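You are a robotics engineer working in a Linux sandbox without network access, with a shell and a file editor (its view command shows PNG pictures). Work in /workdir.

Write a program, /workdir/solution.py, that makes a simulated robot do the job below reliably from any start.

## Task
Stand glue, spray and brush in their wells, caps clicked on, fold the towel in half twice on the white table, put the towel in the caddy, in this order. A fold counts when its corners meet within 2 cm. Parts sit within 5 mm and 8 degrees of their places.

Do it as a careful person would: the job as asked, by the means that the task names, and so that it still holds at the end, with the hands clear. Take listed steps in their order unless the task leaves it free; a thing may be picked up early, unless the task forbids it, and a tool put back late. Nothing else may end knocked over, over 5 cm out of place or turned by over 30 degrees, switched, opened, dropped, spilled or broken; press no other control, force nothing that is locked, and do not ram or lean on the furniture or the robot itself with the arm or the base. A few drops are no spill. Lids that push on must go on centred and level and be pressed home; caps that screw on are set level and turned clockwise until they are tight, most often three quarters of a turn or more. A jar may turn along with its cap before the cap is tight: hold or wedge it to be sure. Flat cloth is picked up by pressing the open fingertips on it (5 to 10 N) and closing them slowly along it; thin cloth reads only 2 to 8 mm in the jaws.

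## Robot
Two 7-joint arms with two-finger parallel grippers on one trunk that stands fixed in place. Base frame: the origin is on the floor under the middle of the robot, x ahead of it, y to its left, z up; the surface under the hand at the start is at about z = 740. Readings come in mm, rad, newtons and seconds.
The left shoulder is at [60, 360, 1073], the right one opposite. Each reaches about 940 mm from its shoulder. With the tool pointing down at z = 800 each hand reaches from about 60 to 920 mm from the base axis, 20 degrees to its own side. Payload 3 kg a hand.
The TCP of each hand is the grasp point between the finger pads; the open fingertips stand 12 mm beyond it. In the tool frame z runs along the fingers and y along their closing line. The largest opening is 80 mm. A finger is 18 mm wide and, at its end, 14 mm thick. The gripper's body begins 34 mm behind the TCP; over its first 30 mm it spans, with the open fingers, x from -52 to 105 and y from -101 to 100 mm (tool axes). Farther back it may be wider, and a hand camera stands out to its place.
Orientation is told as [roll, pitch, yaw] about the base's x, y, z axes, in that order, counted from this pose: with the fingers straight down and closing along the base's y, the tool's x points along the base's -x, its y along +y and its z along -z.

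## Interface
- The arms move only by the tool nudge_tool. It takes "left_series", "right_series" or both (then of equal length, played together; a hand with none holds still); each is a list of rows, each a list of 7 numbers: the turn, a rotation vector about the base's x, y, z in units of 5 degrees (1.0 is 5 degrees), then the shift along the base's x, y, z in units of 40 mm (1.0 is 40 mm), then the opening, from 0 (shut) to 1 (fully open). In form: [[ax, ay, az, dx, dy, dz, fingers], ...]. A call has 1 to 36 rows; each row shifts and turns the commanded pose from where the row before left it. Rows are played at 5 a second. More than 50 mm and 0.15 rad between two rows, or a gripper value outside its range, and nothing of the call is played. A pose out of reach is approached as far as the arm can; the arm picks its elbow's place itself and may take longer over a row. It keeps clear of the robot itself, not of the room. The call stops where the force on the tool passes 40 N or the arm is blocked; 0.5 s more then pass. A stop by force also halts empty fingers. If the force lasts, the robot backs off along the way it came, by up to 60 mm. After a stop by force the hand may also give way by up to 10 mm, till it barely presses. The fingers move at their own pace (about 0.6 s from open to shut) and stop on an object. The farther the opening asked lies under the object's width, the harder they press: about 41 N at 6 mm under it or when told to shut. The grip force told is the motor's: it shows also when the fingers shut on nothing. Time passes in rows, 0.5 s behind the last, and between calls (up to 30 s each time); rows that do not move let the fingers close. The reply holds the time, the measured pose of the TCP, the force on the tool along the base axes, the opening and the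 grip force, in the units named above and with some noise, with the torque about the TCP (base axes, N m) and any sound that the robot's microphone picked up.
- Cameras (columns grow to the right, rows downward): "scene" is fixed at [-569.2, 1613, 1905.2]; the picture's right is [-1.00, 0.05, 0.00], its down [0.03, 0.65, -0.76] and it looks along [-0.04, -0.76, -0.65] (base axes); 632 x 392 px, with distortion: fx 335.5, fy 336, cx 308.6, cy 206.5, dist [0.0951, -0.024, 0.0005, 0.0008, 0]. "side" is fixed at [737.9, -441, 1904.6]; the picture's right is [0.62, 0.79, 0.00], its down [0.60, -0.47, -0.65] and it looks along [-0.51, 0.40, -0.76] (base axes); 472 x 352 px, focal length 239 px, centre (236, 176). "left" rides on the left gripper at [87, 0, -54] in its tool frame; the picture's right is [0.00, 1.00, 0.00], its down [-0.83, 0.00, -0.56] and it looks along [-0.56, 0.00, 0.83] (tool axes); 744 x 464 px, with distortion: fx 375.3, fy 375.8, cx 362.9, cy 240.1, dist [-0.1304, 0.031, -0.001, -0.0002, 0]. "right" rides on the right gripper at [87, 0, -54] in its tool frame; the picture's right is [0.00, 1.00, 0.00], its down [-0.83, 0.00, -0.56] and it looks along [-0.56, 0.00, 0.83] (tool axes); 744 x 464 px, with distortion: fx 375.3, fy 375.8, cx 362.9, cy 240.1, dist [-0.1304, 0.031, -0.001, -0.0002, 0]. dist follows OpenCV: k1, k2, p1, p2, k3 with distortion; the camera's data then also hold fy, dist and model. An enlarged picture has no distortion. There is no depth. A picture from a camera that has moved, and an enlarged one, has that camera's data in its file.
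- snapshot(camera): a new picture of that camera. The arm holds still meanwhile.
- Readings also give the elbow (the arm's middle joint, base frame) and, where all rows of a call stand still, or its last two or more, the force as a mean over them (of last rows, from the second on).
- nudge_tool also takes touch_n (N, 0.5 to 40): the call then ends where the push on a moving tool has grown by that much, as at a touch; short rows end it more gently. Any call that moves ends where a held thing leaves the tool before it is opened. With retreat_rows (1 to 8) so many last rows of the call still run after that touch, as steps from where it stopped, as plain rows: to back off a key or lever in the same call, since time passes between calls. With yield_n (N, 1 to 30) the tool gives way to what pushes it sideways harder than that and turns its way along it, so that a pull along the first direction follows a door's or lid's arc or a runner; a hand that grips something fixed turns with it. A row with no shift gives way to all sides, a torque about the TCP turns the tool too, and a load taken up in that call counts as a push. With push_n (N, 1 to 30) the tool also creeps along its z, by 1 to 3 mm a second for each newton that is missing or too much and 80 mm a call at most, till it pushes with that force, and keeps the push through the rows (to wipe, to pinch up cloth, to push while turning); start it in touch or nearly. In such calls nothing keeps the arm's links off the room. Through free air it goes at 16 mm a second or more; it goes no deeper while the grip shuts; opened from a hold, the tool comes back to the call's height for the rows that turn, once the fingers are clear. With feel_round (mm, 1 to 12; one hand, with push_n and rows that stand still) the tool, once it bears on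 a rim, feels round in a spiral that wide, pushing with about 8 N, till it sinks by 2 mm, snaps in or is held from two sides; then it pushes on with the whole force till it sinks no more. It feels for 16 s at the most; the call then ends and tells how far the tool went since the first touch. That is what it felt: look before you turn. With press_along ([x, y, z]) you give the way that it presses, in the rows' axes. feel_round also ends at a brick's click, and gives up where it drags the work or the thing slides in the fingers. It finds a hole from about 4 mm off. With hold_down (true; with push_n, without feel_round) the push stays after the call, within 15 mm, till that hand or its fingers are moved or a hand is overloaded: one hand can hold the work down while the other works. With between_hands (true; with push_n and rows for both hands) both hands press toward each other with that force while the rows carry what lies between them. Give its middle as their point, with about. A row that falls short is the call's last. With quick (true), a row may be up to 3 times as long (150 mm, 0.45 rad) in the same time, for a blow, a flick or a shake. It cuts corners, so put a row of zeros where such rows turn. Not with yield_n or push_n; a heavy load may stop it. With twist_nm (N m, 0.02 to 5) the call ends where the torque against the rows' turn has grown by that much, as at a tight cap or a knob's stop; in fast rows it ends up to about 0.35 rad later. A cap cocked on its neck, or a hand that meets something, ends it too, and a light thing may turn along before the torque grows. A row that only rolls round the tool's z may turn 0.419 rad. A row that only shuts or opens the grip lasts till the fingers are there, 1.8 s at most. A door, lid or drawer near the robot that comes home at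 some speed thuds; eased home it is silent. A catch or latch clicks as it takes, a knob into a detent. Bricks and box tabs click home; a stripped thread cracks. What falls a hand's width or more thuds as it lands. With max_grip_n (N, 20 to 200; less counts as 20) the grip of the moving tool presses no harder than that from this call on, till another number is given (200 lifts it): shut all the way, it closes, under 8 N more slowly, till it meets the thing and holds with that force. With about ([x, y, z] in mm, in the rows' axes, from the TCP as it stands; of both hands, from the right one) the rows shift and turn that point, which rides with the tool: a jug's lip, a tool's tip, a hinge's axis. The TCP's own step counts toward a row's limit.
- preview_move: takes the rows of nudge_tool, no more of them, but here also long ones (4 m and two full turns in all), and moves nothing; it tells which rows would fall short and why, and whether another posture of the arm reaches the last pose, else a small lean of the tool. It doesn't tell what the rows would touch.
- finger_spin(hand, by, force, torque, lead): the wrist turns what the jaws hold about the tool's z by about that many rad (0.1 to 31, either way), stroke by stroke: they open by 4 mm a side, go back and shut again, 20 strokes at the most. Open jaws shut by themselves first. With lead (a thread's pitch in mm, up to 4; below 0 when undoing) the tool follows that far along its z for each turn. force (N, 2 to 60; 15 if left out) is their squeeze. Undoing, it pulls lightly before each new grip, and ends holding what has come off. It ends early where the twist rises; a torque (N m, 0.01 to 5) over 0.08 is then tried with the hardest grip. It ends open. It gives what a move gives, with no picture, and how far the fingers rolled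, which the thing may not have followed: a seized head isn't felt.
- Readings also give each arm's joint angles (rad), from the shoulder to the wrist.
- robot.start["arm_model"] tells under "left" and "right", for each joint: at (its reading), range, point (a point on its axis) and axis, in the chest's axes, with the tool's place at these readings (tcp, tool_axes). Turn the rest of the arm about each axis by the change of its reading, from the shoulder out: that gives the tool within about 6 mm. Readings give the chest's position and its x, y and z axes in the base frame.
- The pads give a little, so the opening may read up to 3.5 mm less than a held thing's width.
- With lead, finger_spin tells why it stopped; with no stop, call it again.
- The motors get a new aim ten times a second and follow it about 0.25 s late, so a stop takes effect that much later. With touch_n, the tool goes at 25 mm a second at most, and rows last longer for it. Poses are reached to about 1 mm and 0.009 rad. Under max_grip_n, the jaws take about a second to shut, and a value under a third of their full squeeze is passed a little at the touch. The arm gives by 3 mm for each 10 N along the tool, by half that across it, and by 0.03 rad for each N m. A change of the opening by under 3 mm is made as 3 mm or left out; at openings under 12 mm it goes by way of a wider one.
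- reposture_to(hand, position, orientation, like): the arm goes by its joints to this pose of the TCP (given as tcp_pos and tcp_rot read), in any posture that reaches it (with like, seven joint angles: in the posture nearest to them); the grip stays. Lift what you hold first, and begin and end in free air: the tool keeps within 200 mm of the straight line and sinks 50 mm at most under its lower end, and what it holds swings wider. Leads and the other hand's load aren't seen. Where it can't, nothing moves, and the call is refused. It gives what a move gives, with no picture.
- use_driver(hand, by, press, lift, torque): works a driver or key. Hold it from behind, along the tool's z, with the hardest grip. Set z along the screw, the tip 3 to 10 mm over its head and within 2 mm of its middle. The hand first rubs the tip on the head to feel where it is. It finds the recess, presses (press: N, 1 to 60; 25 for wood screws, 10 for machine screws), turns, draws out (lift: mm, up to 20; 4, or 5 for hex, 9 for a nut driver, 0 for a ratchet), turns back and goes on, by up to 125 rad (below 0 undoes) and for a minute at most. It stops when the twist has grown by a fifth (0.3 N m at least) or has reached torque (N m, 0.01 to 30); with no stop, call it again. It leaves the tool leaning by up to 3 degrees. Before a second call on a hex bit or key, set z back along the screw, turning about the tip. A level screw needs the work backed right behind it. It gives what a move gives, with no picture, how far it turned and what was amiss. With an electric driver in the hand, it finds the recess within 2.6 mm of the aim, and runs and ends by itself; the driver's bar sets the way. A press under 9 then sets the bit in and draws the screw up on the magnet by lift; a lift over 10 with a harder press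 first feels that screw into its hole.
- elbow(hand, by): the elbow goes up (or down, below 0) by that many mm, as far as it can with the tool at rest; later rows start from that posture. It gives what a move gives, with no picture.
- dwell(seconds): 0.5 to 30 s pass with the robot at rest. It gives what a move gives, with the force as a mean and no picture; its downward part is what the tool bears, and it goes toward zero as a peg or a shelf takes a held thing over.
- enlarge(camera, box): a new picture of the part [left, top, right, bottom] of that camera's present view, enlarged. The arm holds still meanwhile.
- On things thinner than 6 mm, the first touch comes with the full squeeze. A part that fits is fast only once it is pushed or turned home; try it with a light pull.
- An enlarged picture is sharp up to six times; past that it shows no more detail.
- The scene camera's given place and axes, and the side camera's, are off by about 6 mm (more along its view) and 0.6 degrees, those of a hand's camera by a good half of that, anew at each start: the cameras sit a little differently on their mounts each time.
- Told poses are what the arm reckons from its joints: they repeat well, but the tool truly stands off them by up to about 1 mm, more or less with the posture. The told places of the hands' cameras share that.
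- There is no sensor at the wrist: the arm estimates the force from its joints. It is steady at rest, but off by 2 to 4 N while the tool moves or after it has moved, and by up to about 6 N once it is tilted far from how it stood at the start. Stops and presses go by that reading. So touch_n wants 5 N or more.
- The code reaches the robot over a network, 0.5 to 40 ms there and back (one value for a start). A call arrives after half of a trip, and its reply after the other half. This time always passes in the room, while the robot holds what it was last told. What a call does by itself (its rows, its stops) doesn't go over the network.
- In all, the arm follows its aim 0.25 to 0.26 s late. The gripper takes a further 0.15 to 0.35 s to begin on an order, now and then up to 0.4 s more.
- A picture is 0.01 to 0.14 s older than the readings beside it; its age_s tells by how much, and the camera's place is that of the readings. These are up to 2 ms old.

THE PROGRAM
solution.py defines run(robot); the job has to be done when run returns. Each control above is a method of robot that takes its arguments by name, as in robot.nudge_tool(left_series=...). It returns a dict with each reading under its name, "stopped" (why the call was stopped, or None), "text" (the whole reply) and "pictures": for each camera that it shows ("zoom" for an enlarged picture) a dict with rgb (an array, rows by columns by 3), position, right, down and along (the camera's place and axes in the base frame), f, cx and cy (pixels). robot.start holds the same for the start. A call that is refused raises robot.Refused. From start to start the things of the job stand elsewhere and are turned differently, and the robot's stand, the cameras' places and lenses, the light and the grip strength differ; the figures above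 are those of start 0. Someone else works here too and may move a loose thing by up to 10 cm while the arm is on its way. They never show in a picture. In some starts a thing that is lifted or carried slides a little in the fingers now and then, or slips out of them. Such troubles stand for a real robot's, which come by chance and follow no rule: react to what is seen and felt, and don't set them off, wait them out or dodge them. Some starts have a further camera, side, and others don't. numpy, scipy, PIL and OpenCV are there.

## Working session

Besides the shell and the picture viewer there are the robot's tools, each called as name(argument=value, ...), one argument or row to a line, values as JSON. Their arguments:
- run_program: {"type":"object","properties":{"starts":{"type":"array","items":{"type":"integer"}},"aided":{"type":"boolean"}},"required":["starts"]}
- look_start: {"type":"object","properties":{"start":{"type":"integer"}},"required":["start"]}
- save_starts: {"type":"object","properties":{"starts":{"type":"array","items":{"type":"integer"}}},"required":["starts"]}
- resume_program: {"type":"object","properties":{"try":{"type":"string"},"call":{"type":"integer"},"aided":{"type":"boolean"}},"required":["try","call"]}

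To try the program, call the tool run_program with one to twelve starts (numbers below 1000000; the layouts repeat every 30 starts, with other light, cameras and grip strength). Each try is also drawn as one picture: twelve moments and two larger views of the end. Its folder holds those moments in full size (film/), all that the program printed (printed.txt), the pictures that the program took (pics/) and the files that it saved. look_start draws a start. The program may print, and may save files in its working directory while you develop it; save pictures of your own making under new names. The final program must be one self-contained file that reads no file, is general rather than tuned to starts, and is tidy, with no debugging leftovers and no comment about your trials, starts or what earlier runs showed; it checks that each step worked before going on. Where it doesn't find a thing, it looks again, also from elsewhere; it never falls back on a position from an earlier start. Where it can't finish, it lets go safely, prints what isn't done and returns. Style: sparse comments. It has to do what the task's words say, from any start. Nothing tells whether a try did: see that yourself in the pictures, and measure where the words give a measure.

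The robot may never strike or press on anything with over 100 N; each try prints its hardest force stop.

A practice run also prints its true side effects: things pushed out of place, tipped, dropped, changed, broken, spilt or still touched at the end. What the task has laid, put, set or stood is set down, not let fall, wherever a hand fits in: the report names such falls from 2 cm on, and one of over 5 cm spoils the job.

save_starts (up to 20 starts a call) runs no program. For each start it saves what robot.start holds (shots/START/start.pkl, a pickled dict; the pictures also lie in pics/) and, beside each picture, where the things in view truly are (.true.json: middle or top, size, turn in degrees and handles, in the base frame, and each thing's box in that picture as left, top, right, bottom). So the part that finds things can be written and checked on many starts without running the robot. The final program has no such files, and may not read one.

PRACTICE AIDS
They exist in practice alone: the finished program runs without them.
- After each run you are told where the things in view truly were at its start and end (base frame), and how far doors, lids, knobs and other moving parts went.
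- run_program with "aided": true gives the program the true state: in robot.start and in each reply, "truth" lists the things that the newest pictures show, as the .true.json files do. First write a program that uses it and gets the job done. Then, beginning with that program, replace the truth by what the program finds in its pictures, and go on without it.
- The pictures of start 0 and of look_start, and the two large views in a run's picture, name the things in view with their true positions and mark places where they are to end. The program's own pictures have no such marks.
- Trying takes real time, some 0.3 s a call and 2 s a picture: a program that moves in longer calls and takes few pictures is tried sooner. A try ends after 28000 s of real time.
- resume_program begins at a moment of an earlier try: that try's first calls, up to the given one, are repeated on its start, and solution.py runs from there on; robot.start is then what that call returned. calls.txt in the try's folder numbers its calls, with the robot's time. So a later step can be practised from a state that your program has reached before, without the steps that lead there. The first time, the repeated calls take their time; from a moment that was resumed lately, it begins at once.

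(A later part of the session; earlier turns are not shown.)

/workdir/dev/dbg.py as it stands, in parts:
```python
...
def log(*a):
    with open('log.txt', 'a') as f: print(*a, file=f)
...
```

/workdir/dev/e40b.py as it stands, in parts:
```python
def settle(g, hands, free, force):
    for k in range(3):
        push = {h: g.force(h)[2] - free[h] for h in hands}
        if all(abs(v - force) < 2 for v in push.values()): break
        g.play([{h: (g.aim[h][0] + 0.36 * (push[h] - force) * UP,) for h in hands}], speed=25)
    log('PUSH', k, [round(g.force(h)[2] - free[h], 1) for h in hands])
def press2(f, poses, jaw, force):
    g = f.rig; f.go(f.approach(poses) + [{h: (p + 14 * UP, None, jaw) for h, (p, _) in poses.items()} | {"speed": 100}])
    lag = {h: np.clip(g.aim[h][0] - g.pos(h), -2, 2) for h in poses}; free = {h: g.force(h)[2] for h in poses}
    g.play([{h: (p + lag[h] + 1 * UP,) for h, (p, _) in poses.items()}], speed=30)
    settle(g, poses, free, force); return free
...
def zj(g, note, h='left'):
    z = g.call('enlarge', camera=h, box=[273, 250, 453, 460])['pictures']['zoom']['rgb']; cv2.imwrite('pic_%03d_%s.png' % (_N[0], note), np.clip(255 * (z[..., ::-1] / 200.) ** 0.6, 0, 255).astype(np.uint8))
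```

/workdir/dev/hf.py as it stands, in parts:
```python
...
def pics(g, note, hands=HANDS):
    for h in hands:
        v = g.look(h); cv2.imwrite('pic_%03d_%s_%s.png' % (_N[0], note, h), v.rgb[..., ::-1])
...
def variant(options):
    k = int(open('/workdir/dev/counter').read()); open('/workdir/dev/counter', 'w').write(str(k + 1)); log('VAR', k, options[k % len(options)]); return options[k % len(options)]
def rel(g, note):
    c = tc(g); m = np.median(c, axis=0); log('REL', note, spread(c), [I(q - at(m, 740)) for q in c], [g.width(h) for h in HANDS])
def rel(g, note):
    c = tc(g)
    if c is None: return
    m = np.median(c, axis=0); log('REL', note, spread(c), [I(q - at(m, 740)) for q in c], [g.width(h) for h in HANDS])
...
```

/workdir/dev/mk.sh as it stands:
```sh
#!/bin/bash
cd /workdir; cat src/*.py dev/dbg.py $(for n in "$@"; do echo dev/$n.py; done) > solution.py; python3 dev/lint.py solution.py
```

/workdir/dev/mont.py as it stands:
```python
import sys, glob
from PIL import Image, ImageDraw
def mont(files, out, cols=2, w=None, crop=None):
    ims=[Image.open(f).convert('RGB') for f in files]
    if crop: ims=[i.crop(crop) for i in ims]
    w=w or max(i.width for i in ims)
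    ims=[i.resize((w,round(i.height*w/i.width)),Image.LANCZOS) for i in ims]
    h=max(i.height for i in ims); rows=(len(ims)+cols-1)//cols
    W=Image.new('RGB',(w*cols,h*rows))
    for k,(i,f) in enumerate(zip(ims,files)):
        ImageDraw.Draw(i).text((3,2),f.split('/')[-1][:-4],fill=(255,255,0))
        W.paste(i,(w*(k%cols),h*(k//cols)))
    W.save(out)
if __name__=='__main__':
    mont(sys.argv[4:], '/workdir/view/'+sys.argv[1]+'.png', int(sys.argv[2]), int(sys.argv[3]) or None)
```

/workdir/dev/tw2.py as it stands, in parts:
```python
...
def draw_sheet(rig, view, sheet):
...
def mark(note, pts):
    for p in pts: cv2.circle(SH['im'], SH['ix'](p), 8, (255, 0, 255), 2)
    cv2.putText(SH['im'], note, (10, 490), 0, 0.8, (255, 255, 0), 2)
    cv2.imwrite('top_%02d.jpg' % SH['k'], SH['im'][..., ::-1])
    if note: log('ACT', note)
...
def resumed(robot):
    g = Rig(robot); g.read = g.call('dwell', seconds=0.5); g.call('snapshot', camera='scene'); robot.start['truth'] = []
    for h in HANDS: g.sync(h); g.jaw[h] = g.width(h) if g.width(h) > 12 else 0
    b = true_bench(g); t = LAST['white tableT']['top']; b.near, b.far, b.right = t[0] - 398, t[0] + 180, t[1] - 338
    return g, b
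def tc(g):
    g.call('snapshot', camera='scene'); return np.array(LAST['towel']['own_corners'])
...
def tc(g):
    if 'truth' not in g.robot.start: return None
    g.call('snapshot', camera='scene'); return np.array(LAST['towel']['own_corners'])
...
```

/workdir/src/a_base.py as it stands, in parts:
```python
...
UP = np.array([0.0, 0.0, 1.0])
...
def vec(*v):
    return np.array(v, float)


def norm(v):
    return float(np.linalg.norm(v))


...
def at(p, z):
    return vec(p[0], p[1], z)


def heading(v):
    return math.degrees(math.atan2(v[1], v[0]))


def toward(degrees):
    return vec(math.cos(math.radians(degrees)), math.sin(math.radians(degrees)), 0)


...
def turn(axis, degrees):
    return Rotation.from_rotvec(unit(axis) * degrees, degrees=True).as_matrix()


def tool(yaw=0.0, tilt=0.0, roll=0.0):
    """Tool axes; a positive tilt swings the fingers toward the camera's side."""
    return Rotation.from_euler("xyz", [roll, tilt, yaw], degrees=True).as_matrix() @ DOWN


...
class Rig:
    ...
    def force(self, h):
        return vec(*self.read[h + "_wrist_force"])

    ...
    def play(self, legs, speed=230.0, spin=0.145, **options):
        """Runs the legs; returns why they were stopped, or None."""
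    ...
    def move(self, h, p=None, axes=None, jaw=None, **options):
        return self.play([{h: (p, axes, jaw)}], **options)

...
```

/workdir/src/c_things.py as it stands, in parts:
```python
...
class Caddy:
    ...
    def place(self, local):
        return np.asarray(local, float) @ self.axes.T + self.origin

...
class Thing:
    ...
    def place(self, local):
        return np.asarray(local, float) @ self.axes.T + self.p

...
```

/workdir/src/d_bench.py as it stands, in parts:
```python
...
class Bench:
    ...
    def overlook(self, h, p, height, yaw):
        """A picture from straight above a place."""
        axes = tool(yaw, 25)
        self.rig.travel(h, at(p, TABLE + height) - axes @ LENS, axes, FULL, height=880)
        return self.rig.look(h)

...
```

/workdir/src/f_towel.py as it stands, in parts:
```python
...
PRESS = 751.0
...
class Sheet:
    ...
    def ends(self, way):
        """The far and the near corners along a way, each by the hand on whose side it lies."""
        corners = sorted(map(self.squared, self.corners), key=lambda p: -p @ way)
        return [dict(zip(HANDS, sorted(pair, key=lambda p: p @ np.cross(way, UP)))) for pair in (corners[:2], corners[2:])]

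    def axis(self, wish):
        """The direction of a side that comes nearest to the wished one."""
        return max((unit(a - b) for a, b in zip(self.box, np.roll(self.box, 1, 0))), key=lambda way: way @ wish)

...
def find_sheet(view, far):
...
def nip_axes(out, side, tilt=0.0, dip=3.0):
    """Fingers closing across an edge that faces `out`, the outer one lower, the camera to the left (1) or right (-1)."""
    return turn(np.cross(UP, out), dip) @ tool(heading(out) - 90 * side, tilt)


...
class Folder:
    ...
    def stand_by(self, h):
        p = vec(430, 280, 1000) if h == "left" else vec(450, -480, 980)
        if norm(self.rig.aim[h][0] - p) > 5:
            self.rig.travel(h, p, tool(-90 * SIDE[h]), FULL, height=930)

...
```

View /workdir/view/a.png

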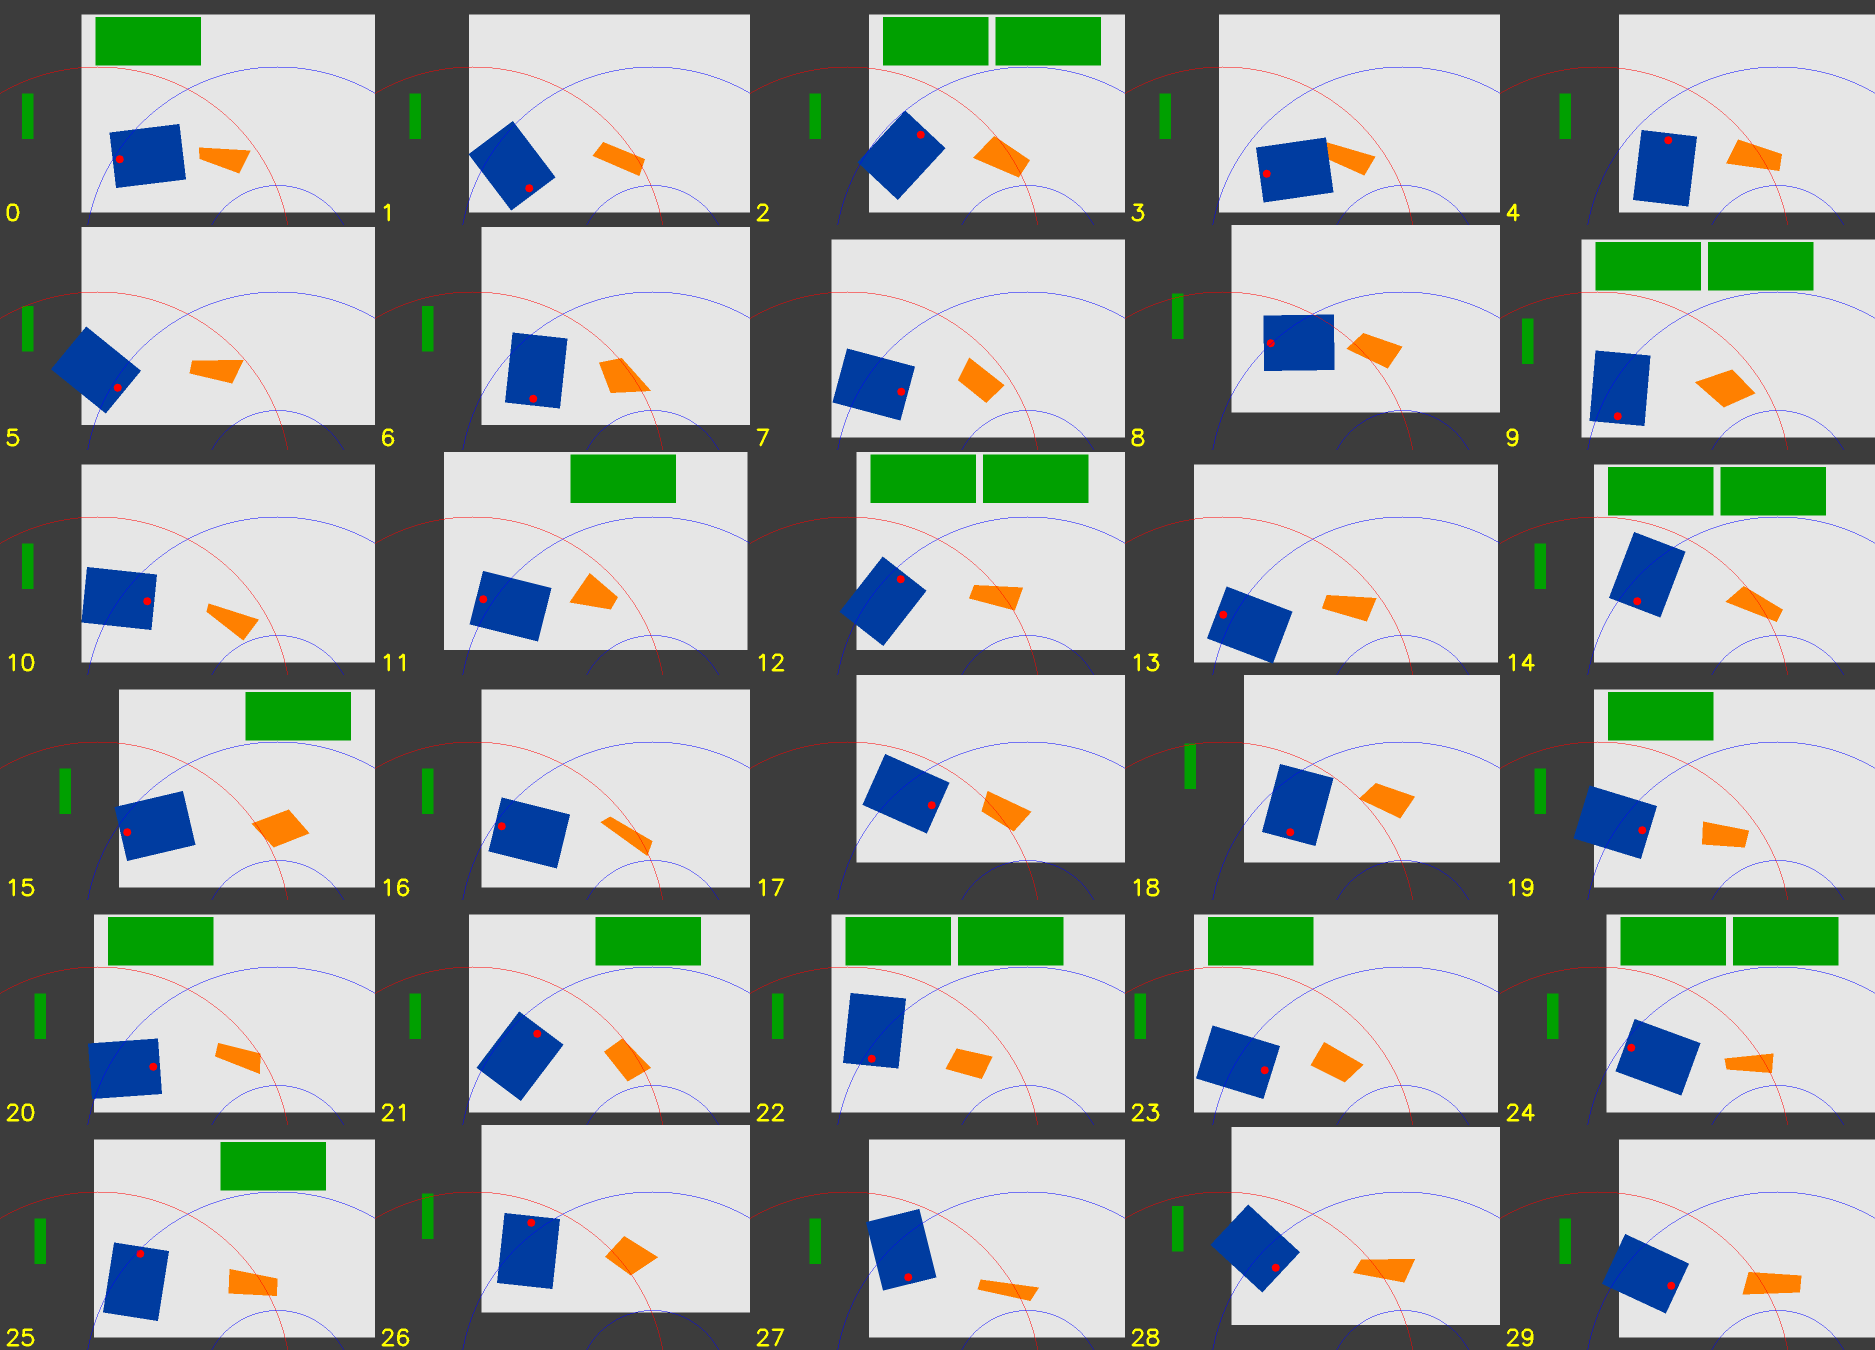

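```bash
cd /workdir; cat > dev/e44.py <<'E'
V = [dict(slide=0, jaw=52, inset=15, dip=0, z=795), dict(slide=1, jaw=44, inset=12, dip=6, z=795)]
def top(f, note, h='left', p=None):
    g = f.rig; v = f.bench.overlook(h, p, 300, -90); s = find_sheet(v, 900); draw_sheet(g, v, s); rel(g, note); return s
def main(robot):
    v = variant(V); g, b = resumed(robot); f = Folder(b); c0 = tc(g); h = 'left'
    f.stand_by('right'); s = top(f, 'before', p=c0.mean(0) + (78, -78, 0)); far, near = s.ends(vec(1, 0, 0))
    m, out = s.box.mean(0), heading(s.axis(vec(1, 0, 0)))
    if v['slide']:
        press2(f, {h: (at(m, PRESS + 7), tool(out - 90))}, 80, 8); z = g.aim[h][0][2]; rel(g, 'pressed')
        m2 = vec(430, -70, 0); g.play([{h: (at(m + (m2 - m) * k, z), tool(out - 90 + (90 - out) * k))} for k in (.25, .5, .75, 1)], speed=80, spin=0.1); rel(g, 'slid')
        g.move(h, at(m2, 830)); s = top(f, 'slid', p=m2); m, out = s.box.mean(0), heading(s.axis(vec(0, 1, 0)))
    R = 82 - v['inset']
    pose = (at(m + R * toward(out), PRESS + 4), nip_axes(toward(out), 1, 0, v['dip'])); mark('nip', [pose[0]])
    press2(f, {h: pose}, v['jaw'], 11)
    g.play([{h: (None, None, 0)}], max_grip_n=40); g.play([{h: (g.aim[h][0] + 3 * UP, None, 0)}, {h: (), "rows": 2}], max_grip_n=200); rel(g, 'nipped'); zj(g, 'nip')
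    def P(p, a, z, roll=0): return {h: (at(p, z), turn(np.cross(UP, toward(a)), -roll) @ tool(a - 90))}
    g.play([P(m + R * toward(out), out, 775)], speed=50)
    if not v['slide']:
        g.play([P(m + R * toward(a), a, 775) for a in np.linspace(out, 105, 8)], speed=80, spin=0.1); rel(g, 'turned'); pics(g, 'turned', [h])
    z = v['z']; end = b.caddy.place((-66, -8, 0))
    g.play([P((425, 40), 95, z), P((425, 100), 85, z)], speed=80); rel(g, 'rim'); pics(g, 'rim', [h])
    g.play([P((435, 160), 72, z), P((460, 225), 60, z), P(end - 15 * toward(52), 52, z - 10), P(end, 52, 766)], speed=80); rel(g, 'in'); pics(g, 'in', [h])
    free = {h: g.force(h)[2]}; g.move(h, at(end, 760), speed=20); settle(g, [h], free, 7); rel(g, 'down')
    g.play([{h: (None, None, v['jaw'])}]); rel(g, 'opened'); g.move(h, at(end, 900), speed=80); top(f, 'after', p=b.caddy.place((0, 0, 0)))
E
echo 0 > dev/counter; bash dev/mk.sh tw2 hf e40b e44
```

```text
UNDEFINED f in top
UNDEFINED note in top
UNDEFINED h in top
UNDEFINED p in top
UNDEFINED g in top
UNDEFINED v in top
UNDEFINED s in top
```

resume_program(
  try="074_start12",
  call=173,
  aided=true,
)

```text
start 12: the program ran to its end; ended at 330 s after 40 calls; force stops 2, the hardest at 49 N; side effects: none; picture: runs/079_start12/film.png
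truly, at the start (base frame, mm): glue stick middle [477.0, 154.0, 786.0], turned -128.0 degrees; bed spray middle [551.0, 250.0, 792.0], turned -128.0 degrees; nozzle brush middle [422.0, 275.0, 752.0], turned -38.0 degrees; glue cap middle [504.0, 287.0, 757.0], turned -128.0 degrees; spray cap middle [429.0, 190.0, 760.0], turned -128.0 degrees; towel middle [514.0, -253.0, 767.0], its own corners [[471.0, -273.0, 744.0], [550.0, -341.0, 757.0], [459.0, -308.0, 757.0], [521.0, -135.0, 741.0]], 19% lying open; white table top [696.0, -283.0, 740.0], turned -90.0 degrees; caddy top [471.0, 236.0, 744.0], turned -128.0 degrees; caddy middle [495.0, 218.0, 756.0], turned -128.0 degrees; box leaflet middle [985.0, 57.0, 873.0], turned -90.0 degrees; winder leaflet middle [985.0, -393.0, 873.0], turned -90.0 degrees
truly, at the end (base frame, mm): glue stick middle [489.0, 208.0, 757.0], turned 156.0 degrees; bed spray middle [552.0, 250.0, 792.0], turned -128.0 degrees; nozzle brush middle [422.0, 275.0, 752.0], turned -38.0 degrees; glue cap middle [510.0, 293.0, 757.0], turned -130.0 degrees; spray cap middle [449.0, 238.0, 761.0], turned 150.0 degrees; towel middle [452.0, 235.0, 766.0], its own corners [[355.0, 245.0, 759.0], [355.0, 234.0, 750.0], [351.0, 226.0, 754.0], [354.0, 221.0, 749.0]], 24% lying open; white table top [696.0, -283.0, 740.0], turned -90.0 degrees; caddy top [471.0, 236.0, 744.0], turned -128.0 degrees; caddy middle [495.0, 218.0, 756.0], turned -128.0 degrees; folded teal t-shirt middle [511.0, -741.0, 771.0], turned -89.0 degrees; folded teal t-shirt middle [519.0, -737.0, 750.0], turned -91.0 degrees
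```

resume_program(
  try="074_start12",
  call=173,
  aided=true,
)

```text
start 12: the program ran to its end; ended at 338 s after 48 calls; force stops 3, the hardest at 46 N; side effects: none; picture: runs/080_start12/film.png
truly, at the start (base frame, mm): glue stick middle [477.0, 154.0, 786.0], turned -128.0 degrees; bed spray middle [551.0, 250.0, 792.0], turned -128.0 degrees; nozzle brush middle [422.0, 275.0, 752.0], turned -38.0 degrees; glue cap middle [504.0, 287.0, 757.0], turned -128.0 degrees; spray cap middle [429.0, 190.0, 760.0], turned -128.0 degrees; towel middle [514.0, -253.0, 767.0], its own corners [[471.0, -273.0, 744.0], [550.0, -341.0, 757.0], [459.0, -308.0, 757.0], [521.0, -135.0, 741.0]], 19% lying open; white table top [696.0, -283.0, 740.0], turned -90.0 degrees; caddy top [471.0, 236.0, 744.0], turned -128.0 degrees; caddy middle [495.0, 218.0, 756.0], turned -128.0 degrees; box leaflet middle [985.0, 57.0, 873.0], turned -90.0 degrees; winder leaflet middle [985.0, -393.0, 873.0], turned -90.0 degrees
truly, at the end (base frame, mm): glue stick middle [501.0, 192.0, 757.0], turned 149.0 degrees; bed spray middle [552.0, 253.0, 792.0], turned -137.0 degrees; nozzle brush middle [422.0, 275.0, 752.0], turned -38.0 degrees; glue cap middle [529.0, 298.0, 757.0], turned -155.0 degrees; spray cap middle [498.0, 313.0, 767.0], turned -142.0 degrees; towel middle [468.0, 252.0, 763.0], its own corners [[379.0, 284.0, 753.0], [374.0, 253.0, 765.0], [371.0, 249.0, 767.0], [372.0, 245.0, 768.0]], 22% lying open; white table top [696.0, -283.0, 740.0], turned -90.0 degrees; caddy top [471.0, 236.0, 744.0], turned -128.0 degrees; caddy middle [495.0, 218.0, 756.0], turned -128.0 degrees; folded teal t-shirt middle [511.0, -741.0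, 771.0], turned -89.0 degrees; folded teal t-shirt middle [519.0, -737.0, 750.0], turned -91.0 degrees
```

```bash
cd /workdir; cat > dev/rl.sh <<'E'
#!/bin/bash
cd /workdir; for r in "$@"; do for d in runs/${r}_*; do echo "== $d"; grep -v "^#" $d/log.txt | grep -v "   own\|SHEET\|ACT\|PUSH" | cut -c1-${W:-170}; done; done
E
bash dev/rl.sh 079 080;  python3 dev/mont.py a 5 380 $(for r in 079 080; do ls runs/$r*/pic_*.png runs/$r*/top_0[23].jpg; done)
```

```text
== runs/079_start12
VAR 0 {'slide': 0, 'jaw': 52, 'inset': 15, 'dip': 0, 'z': 795}
REL before spread 12 / 13 [[0, 2, 13], [7, 0, 8], [0, 0, 9], [-3, -6, 5]] [80.0, 80.0]
REL nipped spread 16 / 17 [[6, 3, 9], [4, 1, 7], [-4, -1, 8], [-6, -7, 5]] [3.2, 80.0]
REL turned spread 21 / 21 [[-4, 10, 8], [0, 4, 8], [0, -4, 9], [6, -8, 6]] [3.2, 80.0]
REL rim spread 23 / 23 [[-2, 13, 6], [0, 3, 6], [0, -3, 7], [5, -9, 5]] [3.2, 80.0]
REL in spread 25 / 27 [[4, 18, 20], [-2, 2, 11], [-4, -2, 12], [2, -6, 9]] [3.2, 80.0]
REL down spread 25 / 27 [[6, 18, 21], [-2, 0, 11], [-3, 0, 12], [2, -6, 11]] [3.2, 80.0]
REL opened spread 25 / 27 [[2, 14, 20], [0, 2, 10], [-4, -2, 11], [0, -10, 9]] [51.8, 80.0]
REL after spread 24 / 26 [[0, 15, 19], [0, 4, 10], [-4, -4, 14], [0, -9, 9]] [80.0, 80.0]
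== runs/080_start12
VAR 1 {'slide': 1, 'jaw': 44, 'inset': 12, 'dip': 6, 'z': 795}
REL before spread 12 / 13 [[0, 2, 13], [7, 0, 8], [0, 0, 9], [-3, -6, 5]] [80.0, 80.0]
REL pressed spread 13 / 13 [[0, 4, 9], [6, 1, 6], [0, -1, 7], [-5, -5, 6]] [80.0, 80.0]
REL slid spread 12 / 12 [[-4, 0, 8], [0, 6, 6], [0, 0, 7], [4, -5, 6]] [80.0, 80.0]
REL slid spread 12 / 12 [[-4, 0, 8], [0, 6, 6], [0, 0, 7], [4, -5, 6]] [80.0, 80.0]
REL nipped spread 43 / 43 [[-22, 27, 1], [0, 3, 6], [0, -3, 6], [4, -7, 6]] [3.2, 80.0]
REL rim spread 43 / 43 [[-20, 29, 1], [0, 3, 6], [0, -3, 6], [2, -7, 6]] [3.2, 80.0]
REL in spread 40 / 42 [[7, 34, 14], [1, 2, 26], [-2, -2, 28], [-1, -6, 28]] [3.2, 80.0]
REL down spread 40 / 43 [[6, 33, 13], [2, 2, 26], [-2, -2, 27], [-2, -6, 28]] [3.2, 80.0]
REL opened spread 40 / 42 [[6, 33, 13], [1, 2, 25], [-2, -2, 27], [-1, -6, 28]] [44.2, 80.0]
REL after spread 40 / 42 [[6, 33, 13], [1, 2, 25], [-2, -2, 27], [-1, -6, 28]] [80.0, 80.0]
```

View /workdir/view/a.png

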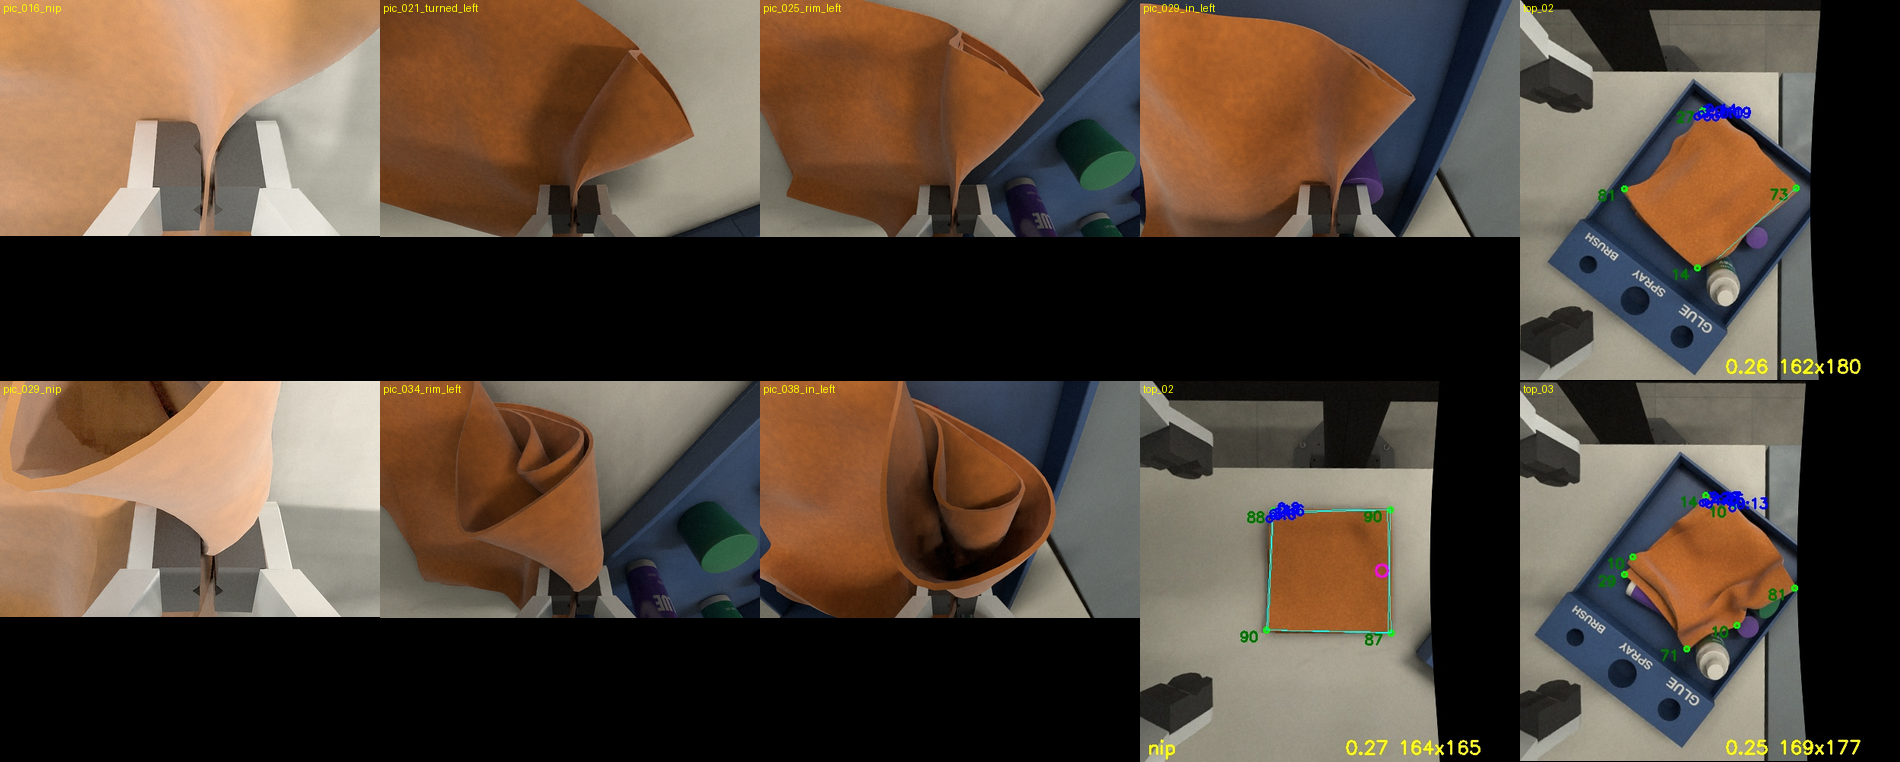

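```bash
cd /workdir; cat > dev/e45.py <<'E'
V = [dict(jaw=52, inset=24, z=800)]
def topv(f, note, h='left', p=None):
    g = f.rig; v = f.bench.overlook(h, p, 300, -90); s = find_sheet(v, 900); draw_sheet(g, v, s); rel(g, note); return s
def main(robot):
    v = variant(V); g, b = resumed(robot); f = Folder(b); c0 = tc(g); h = 'left'
    f.stand_by('right'); s = topv(f, 'before', p=c0.mean(0) + (78, -78, 0))
    m = s.box.mean(0); out = heading(s.axis(vec(1, 0, 0))) - 45
    press2(f, {h: (at(m, PRESS + 7), tool(out - 90))}, 80, 8); z = g.aim[h][0][2]
    m2 = vec(620, -230, 0); g.play([{h: (at(m + (m2 - m) * k, z), tool(out - 90 + (135 - out) * k))} for k in (.25, .5, .75, 1)], speed=120, spin=0.145); rel(g, 'slid')
    g.move(h, at(m2, 830)); s = topv(f, 'slid', p=m2); m = s.box.mean(0); c = max(s.corners, key=lambda p: p @ toward(135)); out = heading(c - m)
    R = norm(c - m) - v['inset']
    pose = (at(m + R * toward(out), PRESS + 5), tool(out - 270)); mark('nip', [pose[0]])
    press2(f, {h: pose}, v['jaw'], 11)
    g.play([{h: (None, None, 0)}], max_grip_n=40); g.play([{h: (g.aim[h][0] + 3 * UP, None, 0)}, {h: (), "rows": 2}], max_grip_n=200); rel(g, 'nipped'); zj(g, 'nip')
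    def P(p, a, z): return {h: (at(p, z), tool(a - 270))}
    p = m + R * toward(out); z = v['z']
    g.play([P(p + 10 * toward(out), out, z), P(p + 120 * toward(out), out, z)], speed=80); rel(g, 'dragged'); pics(g, 'drag', [h])
    p = p + 120 * toward(out); legs = []
    for a in np.linspace(out, 90, 6)[1:]: p = p + 18 * toward(a); legs.append(P(p, a, z))
    g.play(legs, speed=80); rel(g, 'curved')
    m = p - R * toward(95); g.play([P(m + R * toward(a), a, 780) for a in np.linspace(90, 45, 4)], speed=80); rel(g, 'turned'); pics(g, 'turn', [h])
    end = g.aim[h][0] + 5 * toward(45)
    g.move(h, at(end, 766), speed=50); free = {h: g.force(h)[2]}; g.move(h, at(end, 756), speed=20); settle(g, [h], free, 7); rel(g, 'down')
    g.play([{h: (None, None, v['jaw'])}]); rel(g, 'opened'); g.move(h, at(end, 900), speed=80); topv(f, 'after', p=m)
E
echo 0 > dev/counter; bash dev/mk.sh tw2 hf e40b e45
```

```text
(no output)
```

resume_program(
  try="074_start12",
  call=173,
  aided=true,
)

```text
start 12: the program ran to its end; ended at 309 s after 18 calls; force stops 0; side effects: none; picture: runs/081_start12/film.png
truly, at the start (base frame, mm): glue stick middle [477.0, 154.0, 786.0], turned -128.0 degrees; bed spray middle [551.0, 250.0, 792.0], turned -128.0 degrees; nozzle brush middle [422.0, 275.0, 752.0], turned -38.0 degrees; glue cap middle [504.0, 287.0, 757.0], turned -128.0 degrees; spray cap middle [429.0, 190.0, 760.0], turned -128.0 degrees; towel middle [514.0, -253.0, 767.0], its own corners [[471.0, -273.0, 744.0], [550.0, -341.0, 757.0], [459.0, -308.0, 757.0], [521.0, -135.0, 741.0]], 19% lying open; white table top [696.0, -283.0, 740.0], turned -90.0 degrees; caddy top [471.0, 236.0, 744.0], turned -128.0 degrees; caddy middle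 [495.0, 218.0, 756.0], turned -128.0 degrees; box leaflet middle [985.0, 57.0, 873.0], turned -90.0 degrees; winder leaflet middle [985.0, -393.0, 873.0], turned -90.0 degrees
truly, at the end (base frame, mm): glue stick middle [477.0, 154.0, 786.0], turned -128.0 degrees; bed spray middle [551.0, 250.0, 792.0], turned -128.0 degrees; nozzle brush middle [422.0, 275.0, 752.0], turned -38.0 degrees; glue cap middle [504.0, 287.0, 757.0], turned -128.0 degrees; spray cap middle [429.0, 190.0, 760.0], turned -128.0 degrees; towel middle [605.0, -223.0, 744.0], its own corners [[655.0, -317.0, 746.0], [650.0, -313.0, 745.0], [656.0, -313.0, 746.0], [662.0, -311.0, 745.0]], 27% lying open; white table top [696.0, -283.0, 740.0], turned -90.0 degrees; caddy top [471.0, 236.0, 744.0], turned -128.0 degrees; folded teal t-shirt middle [511.0, -741.0, 771.0], turned -89.0 degrees; folded teal t-shirt middle [519.0, -737.0, 750.0], turned -91.0 degrees; winder leaflet middle [985.0, -393.0, 873.0], turned -90.0 degrees; caddy middle [495.0, 218.0, 756.0], turned -128.0 degrees
```

```bash
cd /workdir; bash dev/rl.sh 081;  python3 dev/mont.py a 5 380 $(for r in 081; do ls runs/$r*/pic_*.png runs/$r*/top_0[23].jpg; done)
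```

```text
== runs/081_start12
VAR 0 {'jaw': 52, 'inset': 24, 'z': 800}
REL before spread 12 / 13 [[0, 2, 13], [7, 0, 8], [0, 0, 9], [-3, -6, 5]] [80.0, 80.0]
REL slid spread 12 / 12 [[-1, -4, 7], [-5, 0, 5], [1, 0, 6], [7, 2, 6]] [80.0, 80.0]
CRASH ^^^^^^^^^^ |   File "solution.py", line 783, in overlook |     self.rig.travel(h, at(p, TABLE + height) - axes @ LENS, axes, FULL, height=880) |     ~~~~~~~~~~~~~~~ls: cannot access 'runs/081*/pic_*.png': No such file or directory
ls: cannot access 'runs/081*/top_0[23].jpg': No such file or directory
Traceback (most recent call last):
  File "/workdir/dev/mont.py", line 15, in <module>
    mont(sys.argv[4:], '/workdir/view/'+sys.argv[1]+'.png', int(sys.argv[2]), int(sys.argv[3]) or None)
    ~~~~^^^^^^^^^^^^^^^^^^^^^^^^^^^^^^^^^^^^^^^^^^^^^^^^^^^^^^^^^^^^^^^^^^^^^^^^^^^^^^^^^^^^^^^^^^^^^^^
  File "/workdir/dev/mont.py", line 8, in mont
    h=max(i.height for i in ims); rows=(len(ims)+cols-1)//cols
ValueError: max() iterable argument is empty
```

View /workdir/view/a.png

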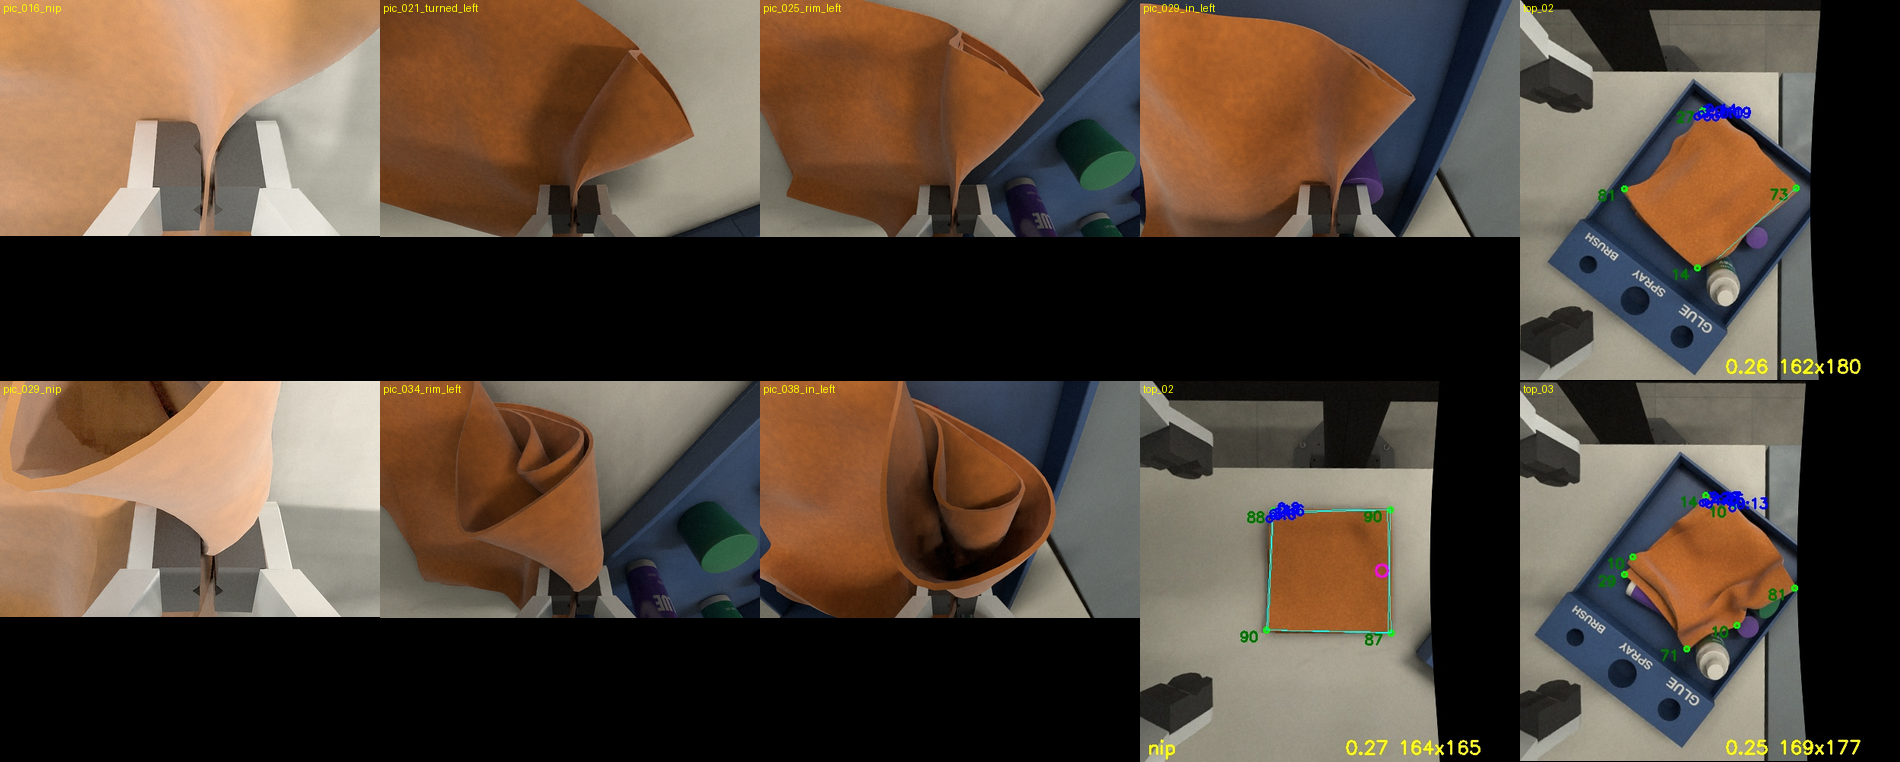

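```bash
cd /workdir; sed -i 's/m2 = vec(620, -230, 0)/m2 = vec(560, -230, 0)/; s/v = f.bench.overlook(h, p, 300, -90)/v = f.bench.overlook(h, p, 300, -120)/' dev/e45.py; bash dev/mk.sh tw2 hf e40b e45
```

```text
(no output)
```

resume_program(
  try="074_start12",
  call=173,
  aided=true,
)

```text
start 12: the program ran to its end; ended at 310 s after 18 calls; force stops 0; side effects: none; picture: runs/082_start12/film.png
truly, at the start (base frame, mm): glue stick middle [477.0, 154.0, 786.0], turned -128.0 degrees; bed spray middle [551.0, 250.0, 792.0], turned -128.0 degrees; nozzle brush middle [422.0, 275.0, 752.0], turned -38.0 degrees; glue cap middle [504.0, 287.0, 757.0], turned -128.0 degrees; spray cap middle [429.0, 190.0, 760.0], turned -128.0 degrees; towel middle [514.0, -253.0, 767.0], its own corners [[471.0, -273.0, 744.0], [550.0, -341.0, 757.0], [459.0, -308.0, 757.0], [521.0, -135.0, 741.0]], 19% lying open; white table top [696.0, -283.0, 740.0], turned -90.0 degrees; caddy top [471.0, 236.0, 744.0], turned -128.0 degrees; caddy middle [495.0, 218.0, 756.0], turned -128.0 degrees; box leaflet middle [985.0, 57.0, 873.0], turned -90.0 degrees; winder leaflet middle [985.0, -393.0, 873.0], turned -90.0 degrees
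truly, at the end (base frame, mm): glue stick middle [477.0, 154.0, 786.0], turned -128.0 degrees; bed spray middle [551.0, 250.0, 792.0], turned -128.0 degrees; nozzle brush middle [422.0, 275.0, 752.0], turned -38.0 degrees; glue cap middle [504.0, 287.0, 757.0], turned -128.0 degrees; spray cap middle [429.0, 190.0, 760.0], turned -128.0 degrees; towel middle [560.0, -231.0, 744.0], its own corners [[633.0, -309.0, 746.0], [628.0, -306.0, 745.0], [633.0, -304.0, 746.0], [638.0, -301.0, 746.0]], 27% lying open; white table top [696.0, -283.0, 740.0], turned -90.0 degrees; caddy top [471.0, 236.0, 744.0], turned -128.0 degrees; folded teal t-shirt middle [511.0, -741.0, 771.0], turned -89.0 degrees; folded teal t-shirt middle [519.0, -737.0, 750.0], turned -91.0 degrees
```

```bash
cd /workdir; bash dev/rl.sh 082;  python3 dev/mont.py a 5 380 $(for r in 082; do ls runs/$r*/pic_*.png runs/$r*/top_0[23].jpg; done)
```

```text
== runs/082_start12
VAR 1 {'jaw': 52, 'inset': 24, 'z': 800}
REL before spread 12 / 13 [[0, 2, 13], [7, 0, 8], [0, 0, 9], [-3, -6, 5]] [80.0, 80.0]
REL slid spread 11 / 11 [[0, -4, 7], [-5, 0, 5], [0, 0, 6], [5, 4, 6]] [80.0, 80.0]
CRASH ^^^^^^^^^^ |   File "solution.py", line 783, in overlook |     self.rig.travel(h, at(p, TABLE + height) - axes @ LENS, axes, FULL, height=880) |     ~~~~~~~~~~~~~~~ls: cannot access 'runs/082*/pic_*.png': No such file or directory
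ls: cannot access 'runs/082*/top_0[23].jpg': No such file or directory
Traceback (most recent call last):
  File "/workdir/dev/mont.py", line 15, in <module>
    mont(sys.argv[4:], '/workdir/view/'+sys.argv[1]+'.png', int(sys.argv[2]), int(sys.argv[3]) or None)
    ~~~~^^^^^^^^^^^^^^^^^^^^^^^^^^^^^^^^^^^^^^^^^^^^^^^^^^^^^^^^^^^^^^^^^^^^^^^^^^^^^^^^^^^^^^^^^^^^^^^
  File "/workdir/dev/mont.py", line 8, in mont
    h=max(i.height for i in ims); rows=(len(ims)+cols-1)//cols
ValueError: max() iterable argument is empty
```

```bash
cd /workdir; tail -4 runs/082*/log.txt | cut -c1-600
```

```text
#16 nudge_tool w1.6 t306.1 | L [560.5, -230.3, 829.2] r[0, 0, 45] F[0.7, -0.4, 0.6] w80.0 g0
#17 nudge_tool w2.1 t309.0 | L [550.6, -246.4, 904.9] r[0, 9, -11] F[-1.9, 0.2, 0.9] w80.0 g0 elbows [271.2, 111.0, 1089.0] [25.9, -441.0, 1387.9] joints [0.948, 1.278, -0.323, 0.436, 0.393, 1.576, 0.611] [0.459, -0.391, -0.775, 2.628, -0.361, 0.836, -1.602] !! left hand out of reach, approached as far as the arm can: row 11 (row 11: the arm is stretched; short by 2.0 mm and 0.052 rad)
#18 nudge_tool w0.9 t310.2 | L [549.3, -244.0, 935.3] r[0, 9, -11] F[-1.8, 0.9, 0.9] w80.0 g0
CRASH ^^^^^^^^^^ |   File "solution.py", line 783, in overlook |     self.rig.travel(h, at(p, TABLE + height) - axes @ LENS, axes, FULL, height=880) |     ~~~~~~~~~~~~~~~^^^^^^^^^^^^^^^^^^^^^^^^^^^^^^^^^^^^^^^^^^^^^^^^^^^^^^^^^^^^^^^^ |   File "solution.py", line 240, in travel |     raise Failed(f"the {h} hand was stopped on its way: {stop}") | <run_path>.Failed: the left hand was stopped on its way: out of reach | 
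```

```bash
cd /workdir; sed -i "s/g.move(h, at(m2, 830)); s = topv.*/g.move(h, at(m2, 830)); c = tc(g).mean(0); m = at(LAST['towel']['centre'], 0); out = heading(m - c); c = m + 112 * toward(out)/" dev/e45.py; bash dev/mk.sh tw2 hf e40b e45
```

```text
(no output)
```

resume_program(
  try="074_start12",
  call=173,
  aided=true,
)

```text
start 12: the program ran to its end; ended at 342 s after 48 calls; force stops 0; side effects: none; picture: runs/083_start12/film.png
truly, at the start (base frame, mm): glue stick middle [477.0, 154.0, 786.0], turned -128.0 degrees; bed spray middle [551.0, 250.0, 792.0], turned -128.0 degrees; nozzle brush middle [422.0, 275.0, 752.0], turned -38.0 degrees; glue cap middle [504.0, 287.0, 757.0], turned -128.0 degrees; spray cap middle [429.0, 190.0, 760.0], turned -128.0 degrees; towel middle [514.0, -253.0, 767.0], its own corners [[471.0, -273.0, 744.0], [550.0, -341.0, 757.0], [459.0, -308.0, 757.0], [521.0, -135.0, 741.0]], 19% lying open; white table top [696.0, -283.0, 740.0], turned -90.0 degrees; caddy top [471.0, 236.0, 744.0], turned -128.0 degrees; caddy middle [495.0, 218.0, 756.0], turned -128.0 degrees; box leaflet middle [985.0, 57.0, 873.0], turned -90.0 degrees; winder leaflet middle [985.0, -393.0, 873.0], turned -90.0 degrees
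truly, at the end (base frame, mm): glue stick middle [477.0, 154.0, 786.0], turned -128.0 degrees; bed spray middle [551.0, 250.0, 792.0], turned -128.0 degrees; nozzle brush middle [422.0, 275.0, 752.0], turned -38.0 degrees; glue cap middle [504.0, 287.0, 757.0], turned -128.0 degrees; spray cap middle [429.0, 190.0, 760.0], turned -128.0 degrees; towel middle [413.0, -77.0, 745.0], its own corners [[353.0, -164.0, 747.0], [354.0, -158.0, 746.0], [357.0, -163.0, 746.0], [362.0, -168.0, 746.0]], 25% lying open; white table top [696.0, -283.0, 740.0], turned -90.0 degrees; caddy top [471.0, 236.0, 744.0], turned -128.0 degrees; folded teal t-shirt middle [511.0, -741.0, 771.0], turned -89.0 degrees; folded teal t-shirt middle [519.0, -737.0, 750.0], turned -91.0 degrees; caddy middle [495.0, 218.0, 756.0], turned -128.0 degrees
```

```bash
cd /workdir; bash dev/rl.sh 083;  python3 dev/mont.py a 4 450 $(for r in 083; do ls runs/$r*/pic_*.png runs/$r*/top_0[23].jpg; done)
```

```text
== runs/083_start12
VAR 2 {'jaw': 52, 'inset': 24, 'z': 800}
REL before spread 12 / 13 [[0, 2, 13], [7, 0, 8], [0, 0, 9], [-3, -6, 5]] [80.0, 80.0]
REL slid spread 12 / 12 [[0, -3, 6], [-5, -1, 5], [0, 1, 6], [6, 4, 6]] [80.0, 80.0]
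REL nipped spread 12 / 12 [[0, -2, 8], [-5, 0, 5], [0, 0, 6], [6, 4, 6]] [4.2, 80.0]
REL dragged spread 12 / 12 [[-1, -2, 8], [-4, 0, 6], [1, 0, 6], [7, 4, 6]] [4.2, 80.0]
REL curved spread 12 / 12 [[-2, 0, 7], [-4, 2, 5], [2, 0, 6], [8, 0, 5]] [4.2, 80.0]
REL turned spread 13 / 13 [[-2, 0, 7], [-2, 4, 5], [2, 0, 6], [6, -5, 6]] [3.8, 80.0]
REL down spread 12 / 12 [[-2, 0, 7], [-2, 5, 5], [2, 0, 6], [6, -5, 6]] [4.2, 80.0]
REL opened spread 13 / 13 [[-2, 0, 6], [-2, 6, 5], [2, 0, 6], [6, -4, 6]] [51.8, 80.0]
REL after spread 13 / 13 [[-2, 0, 7], [-2, 6, 6], [2, 0, 6], [6, -4, 6]] [79.7, 80.0]
```

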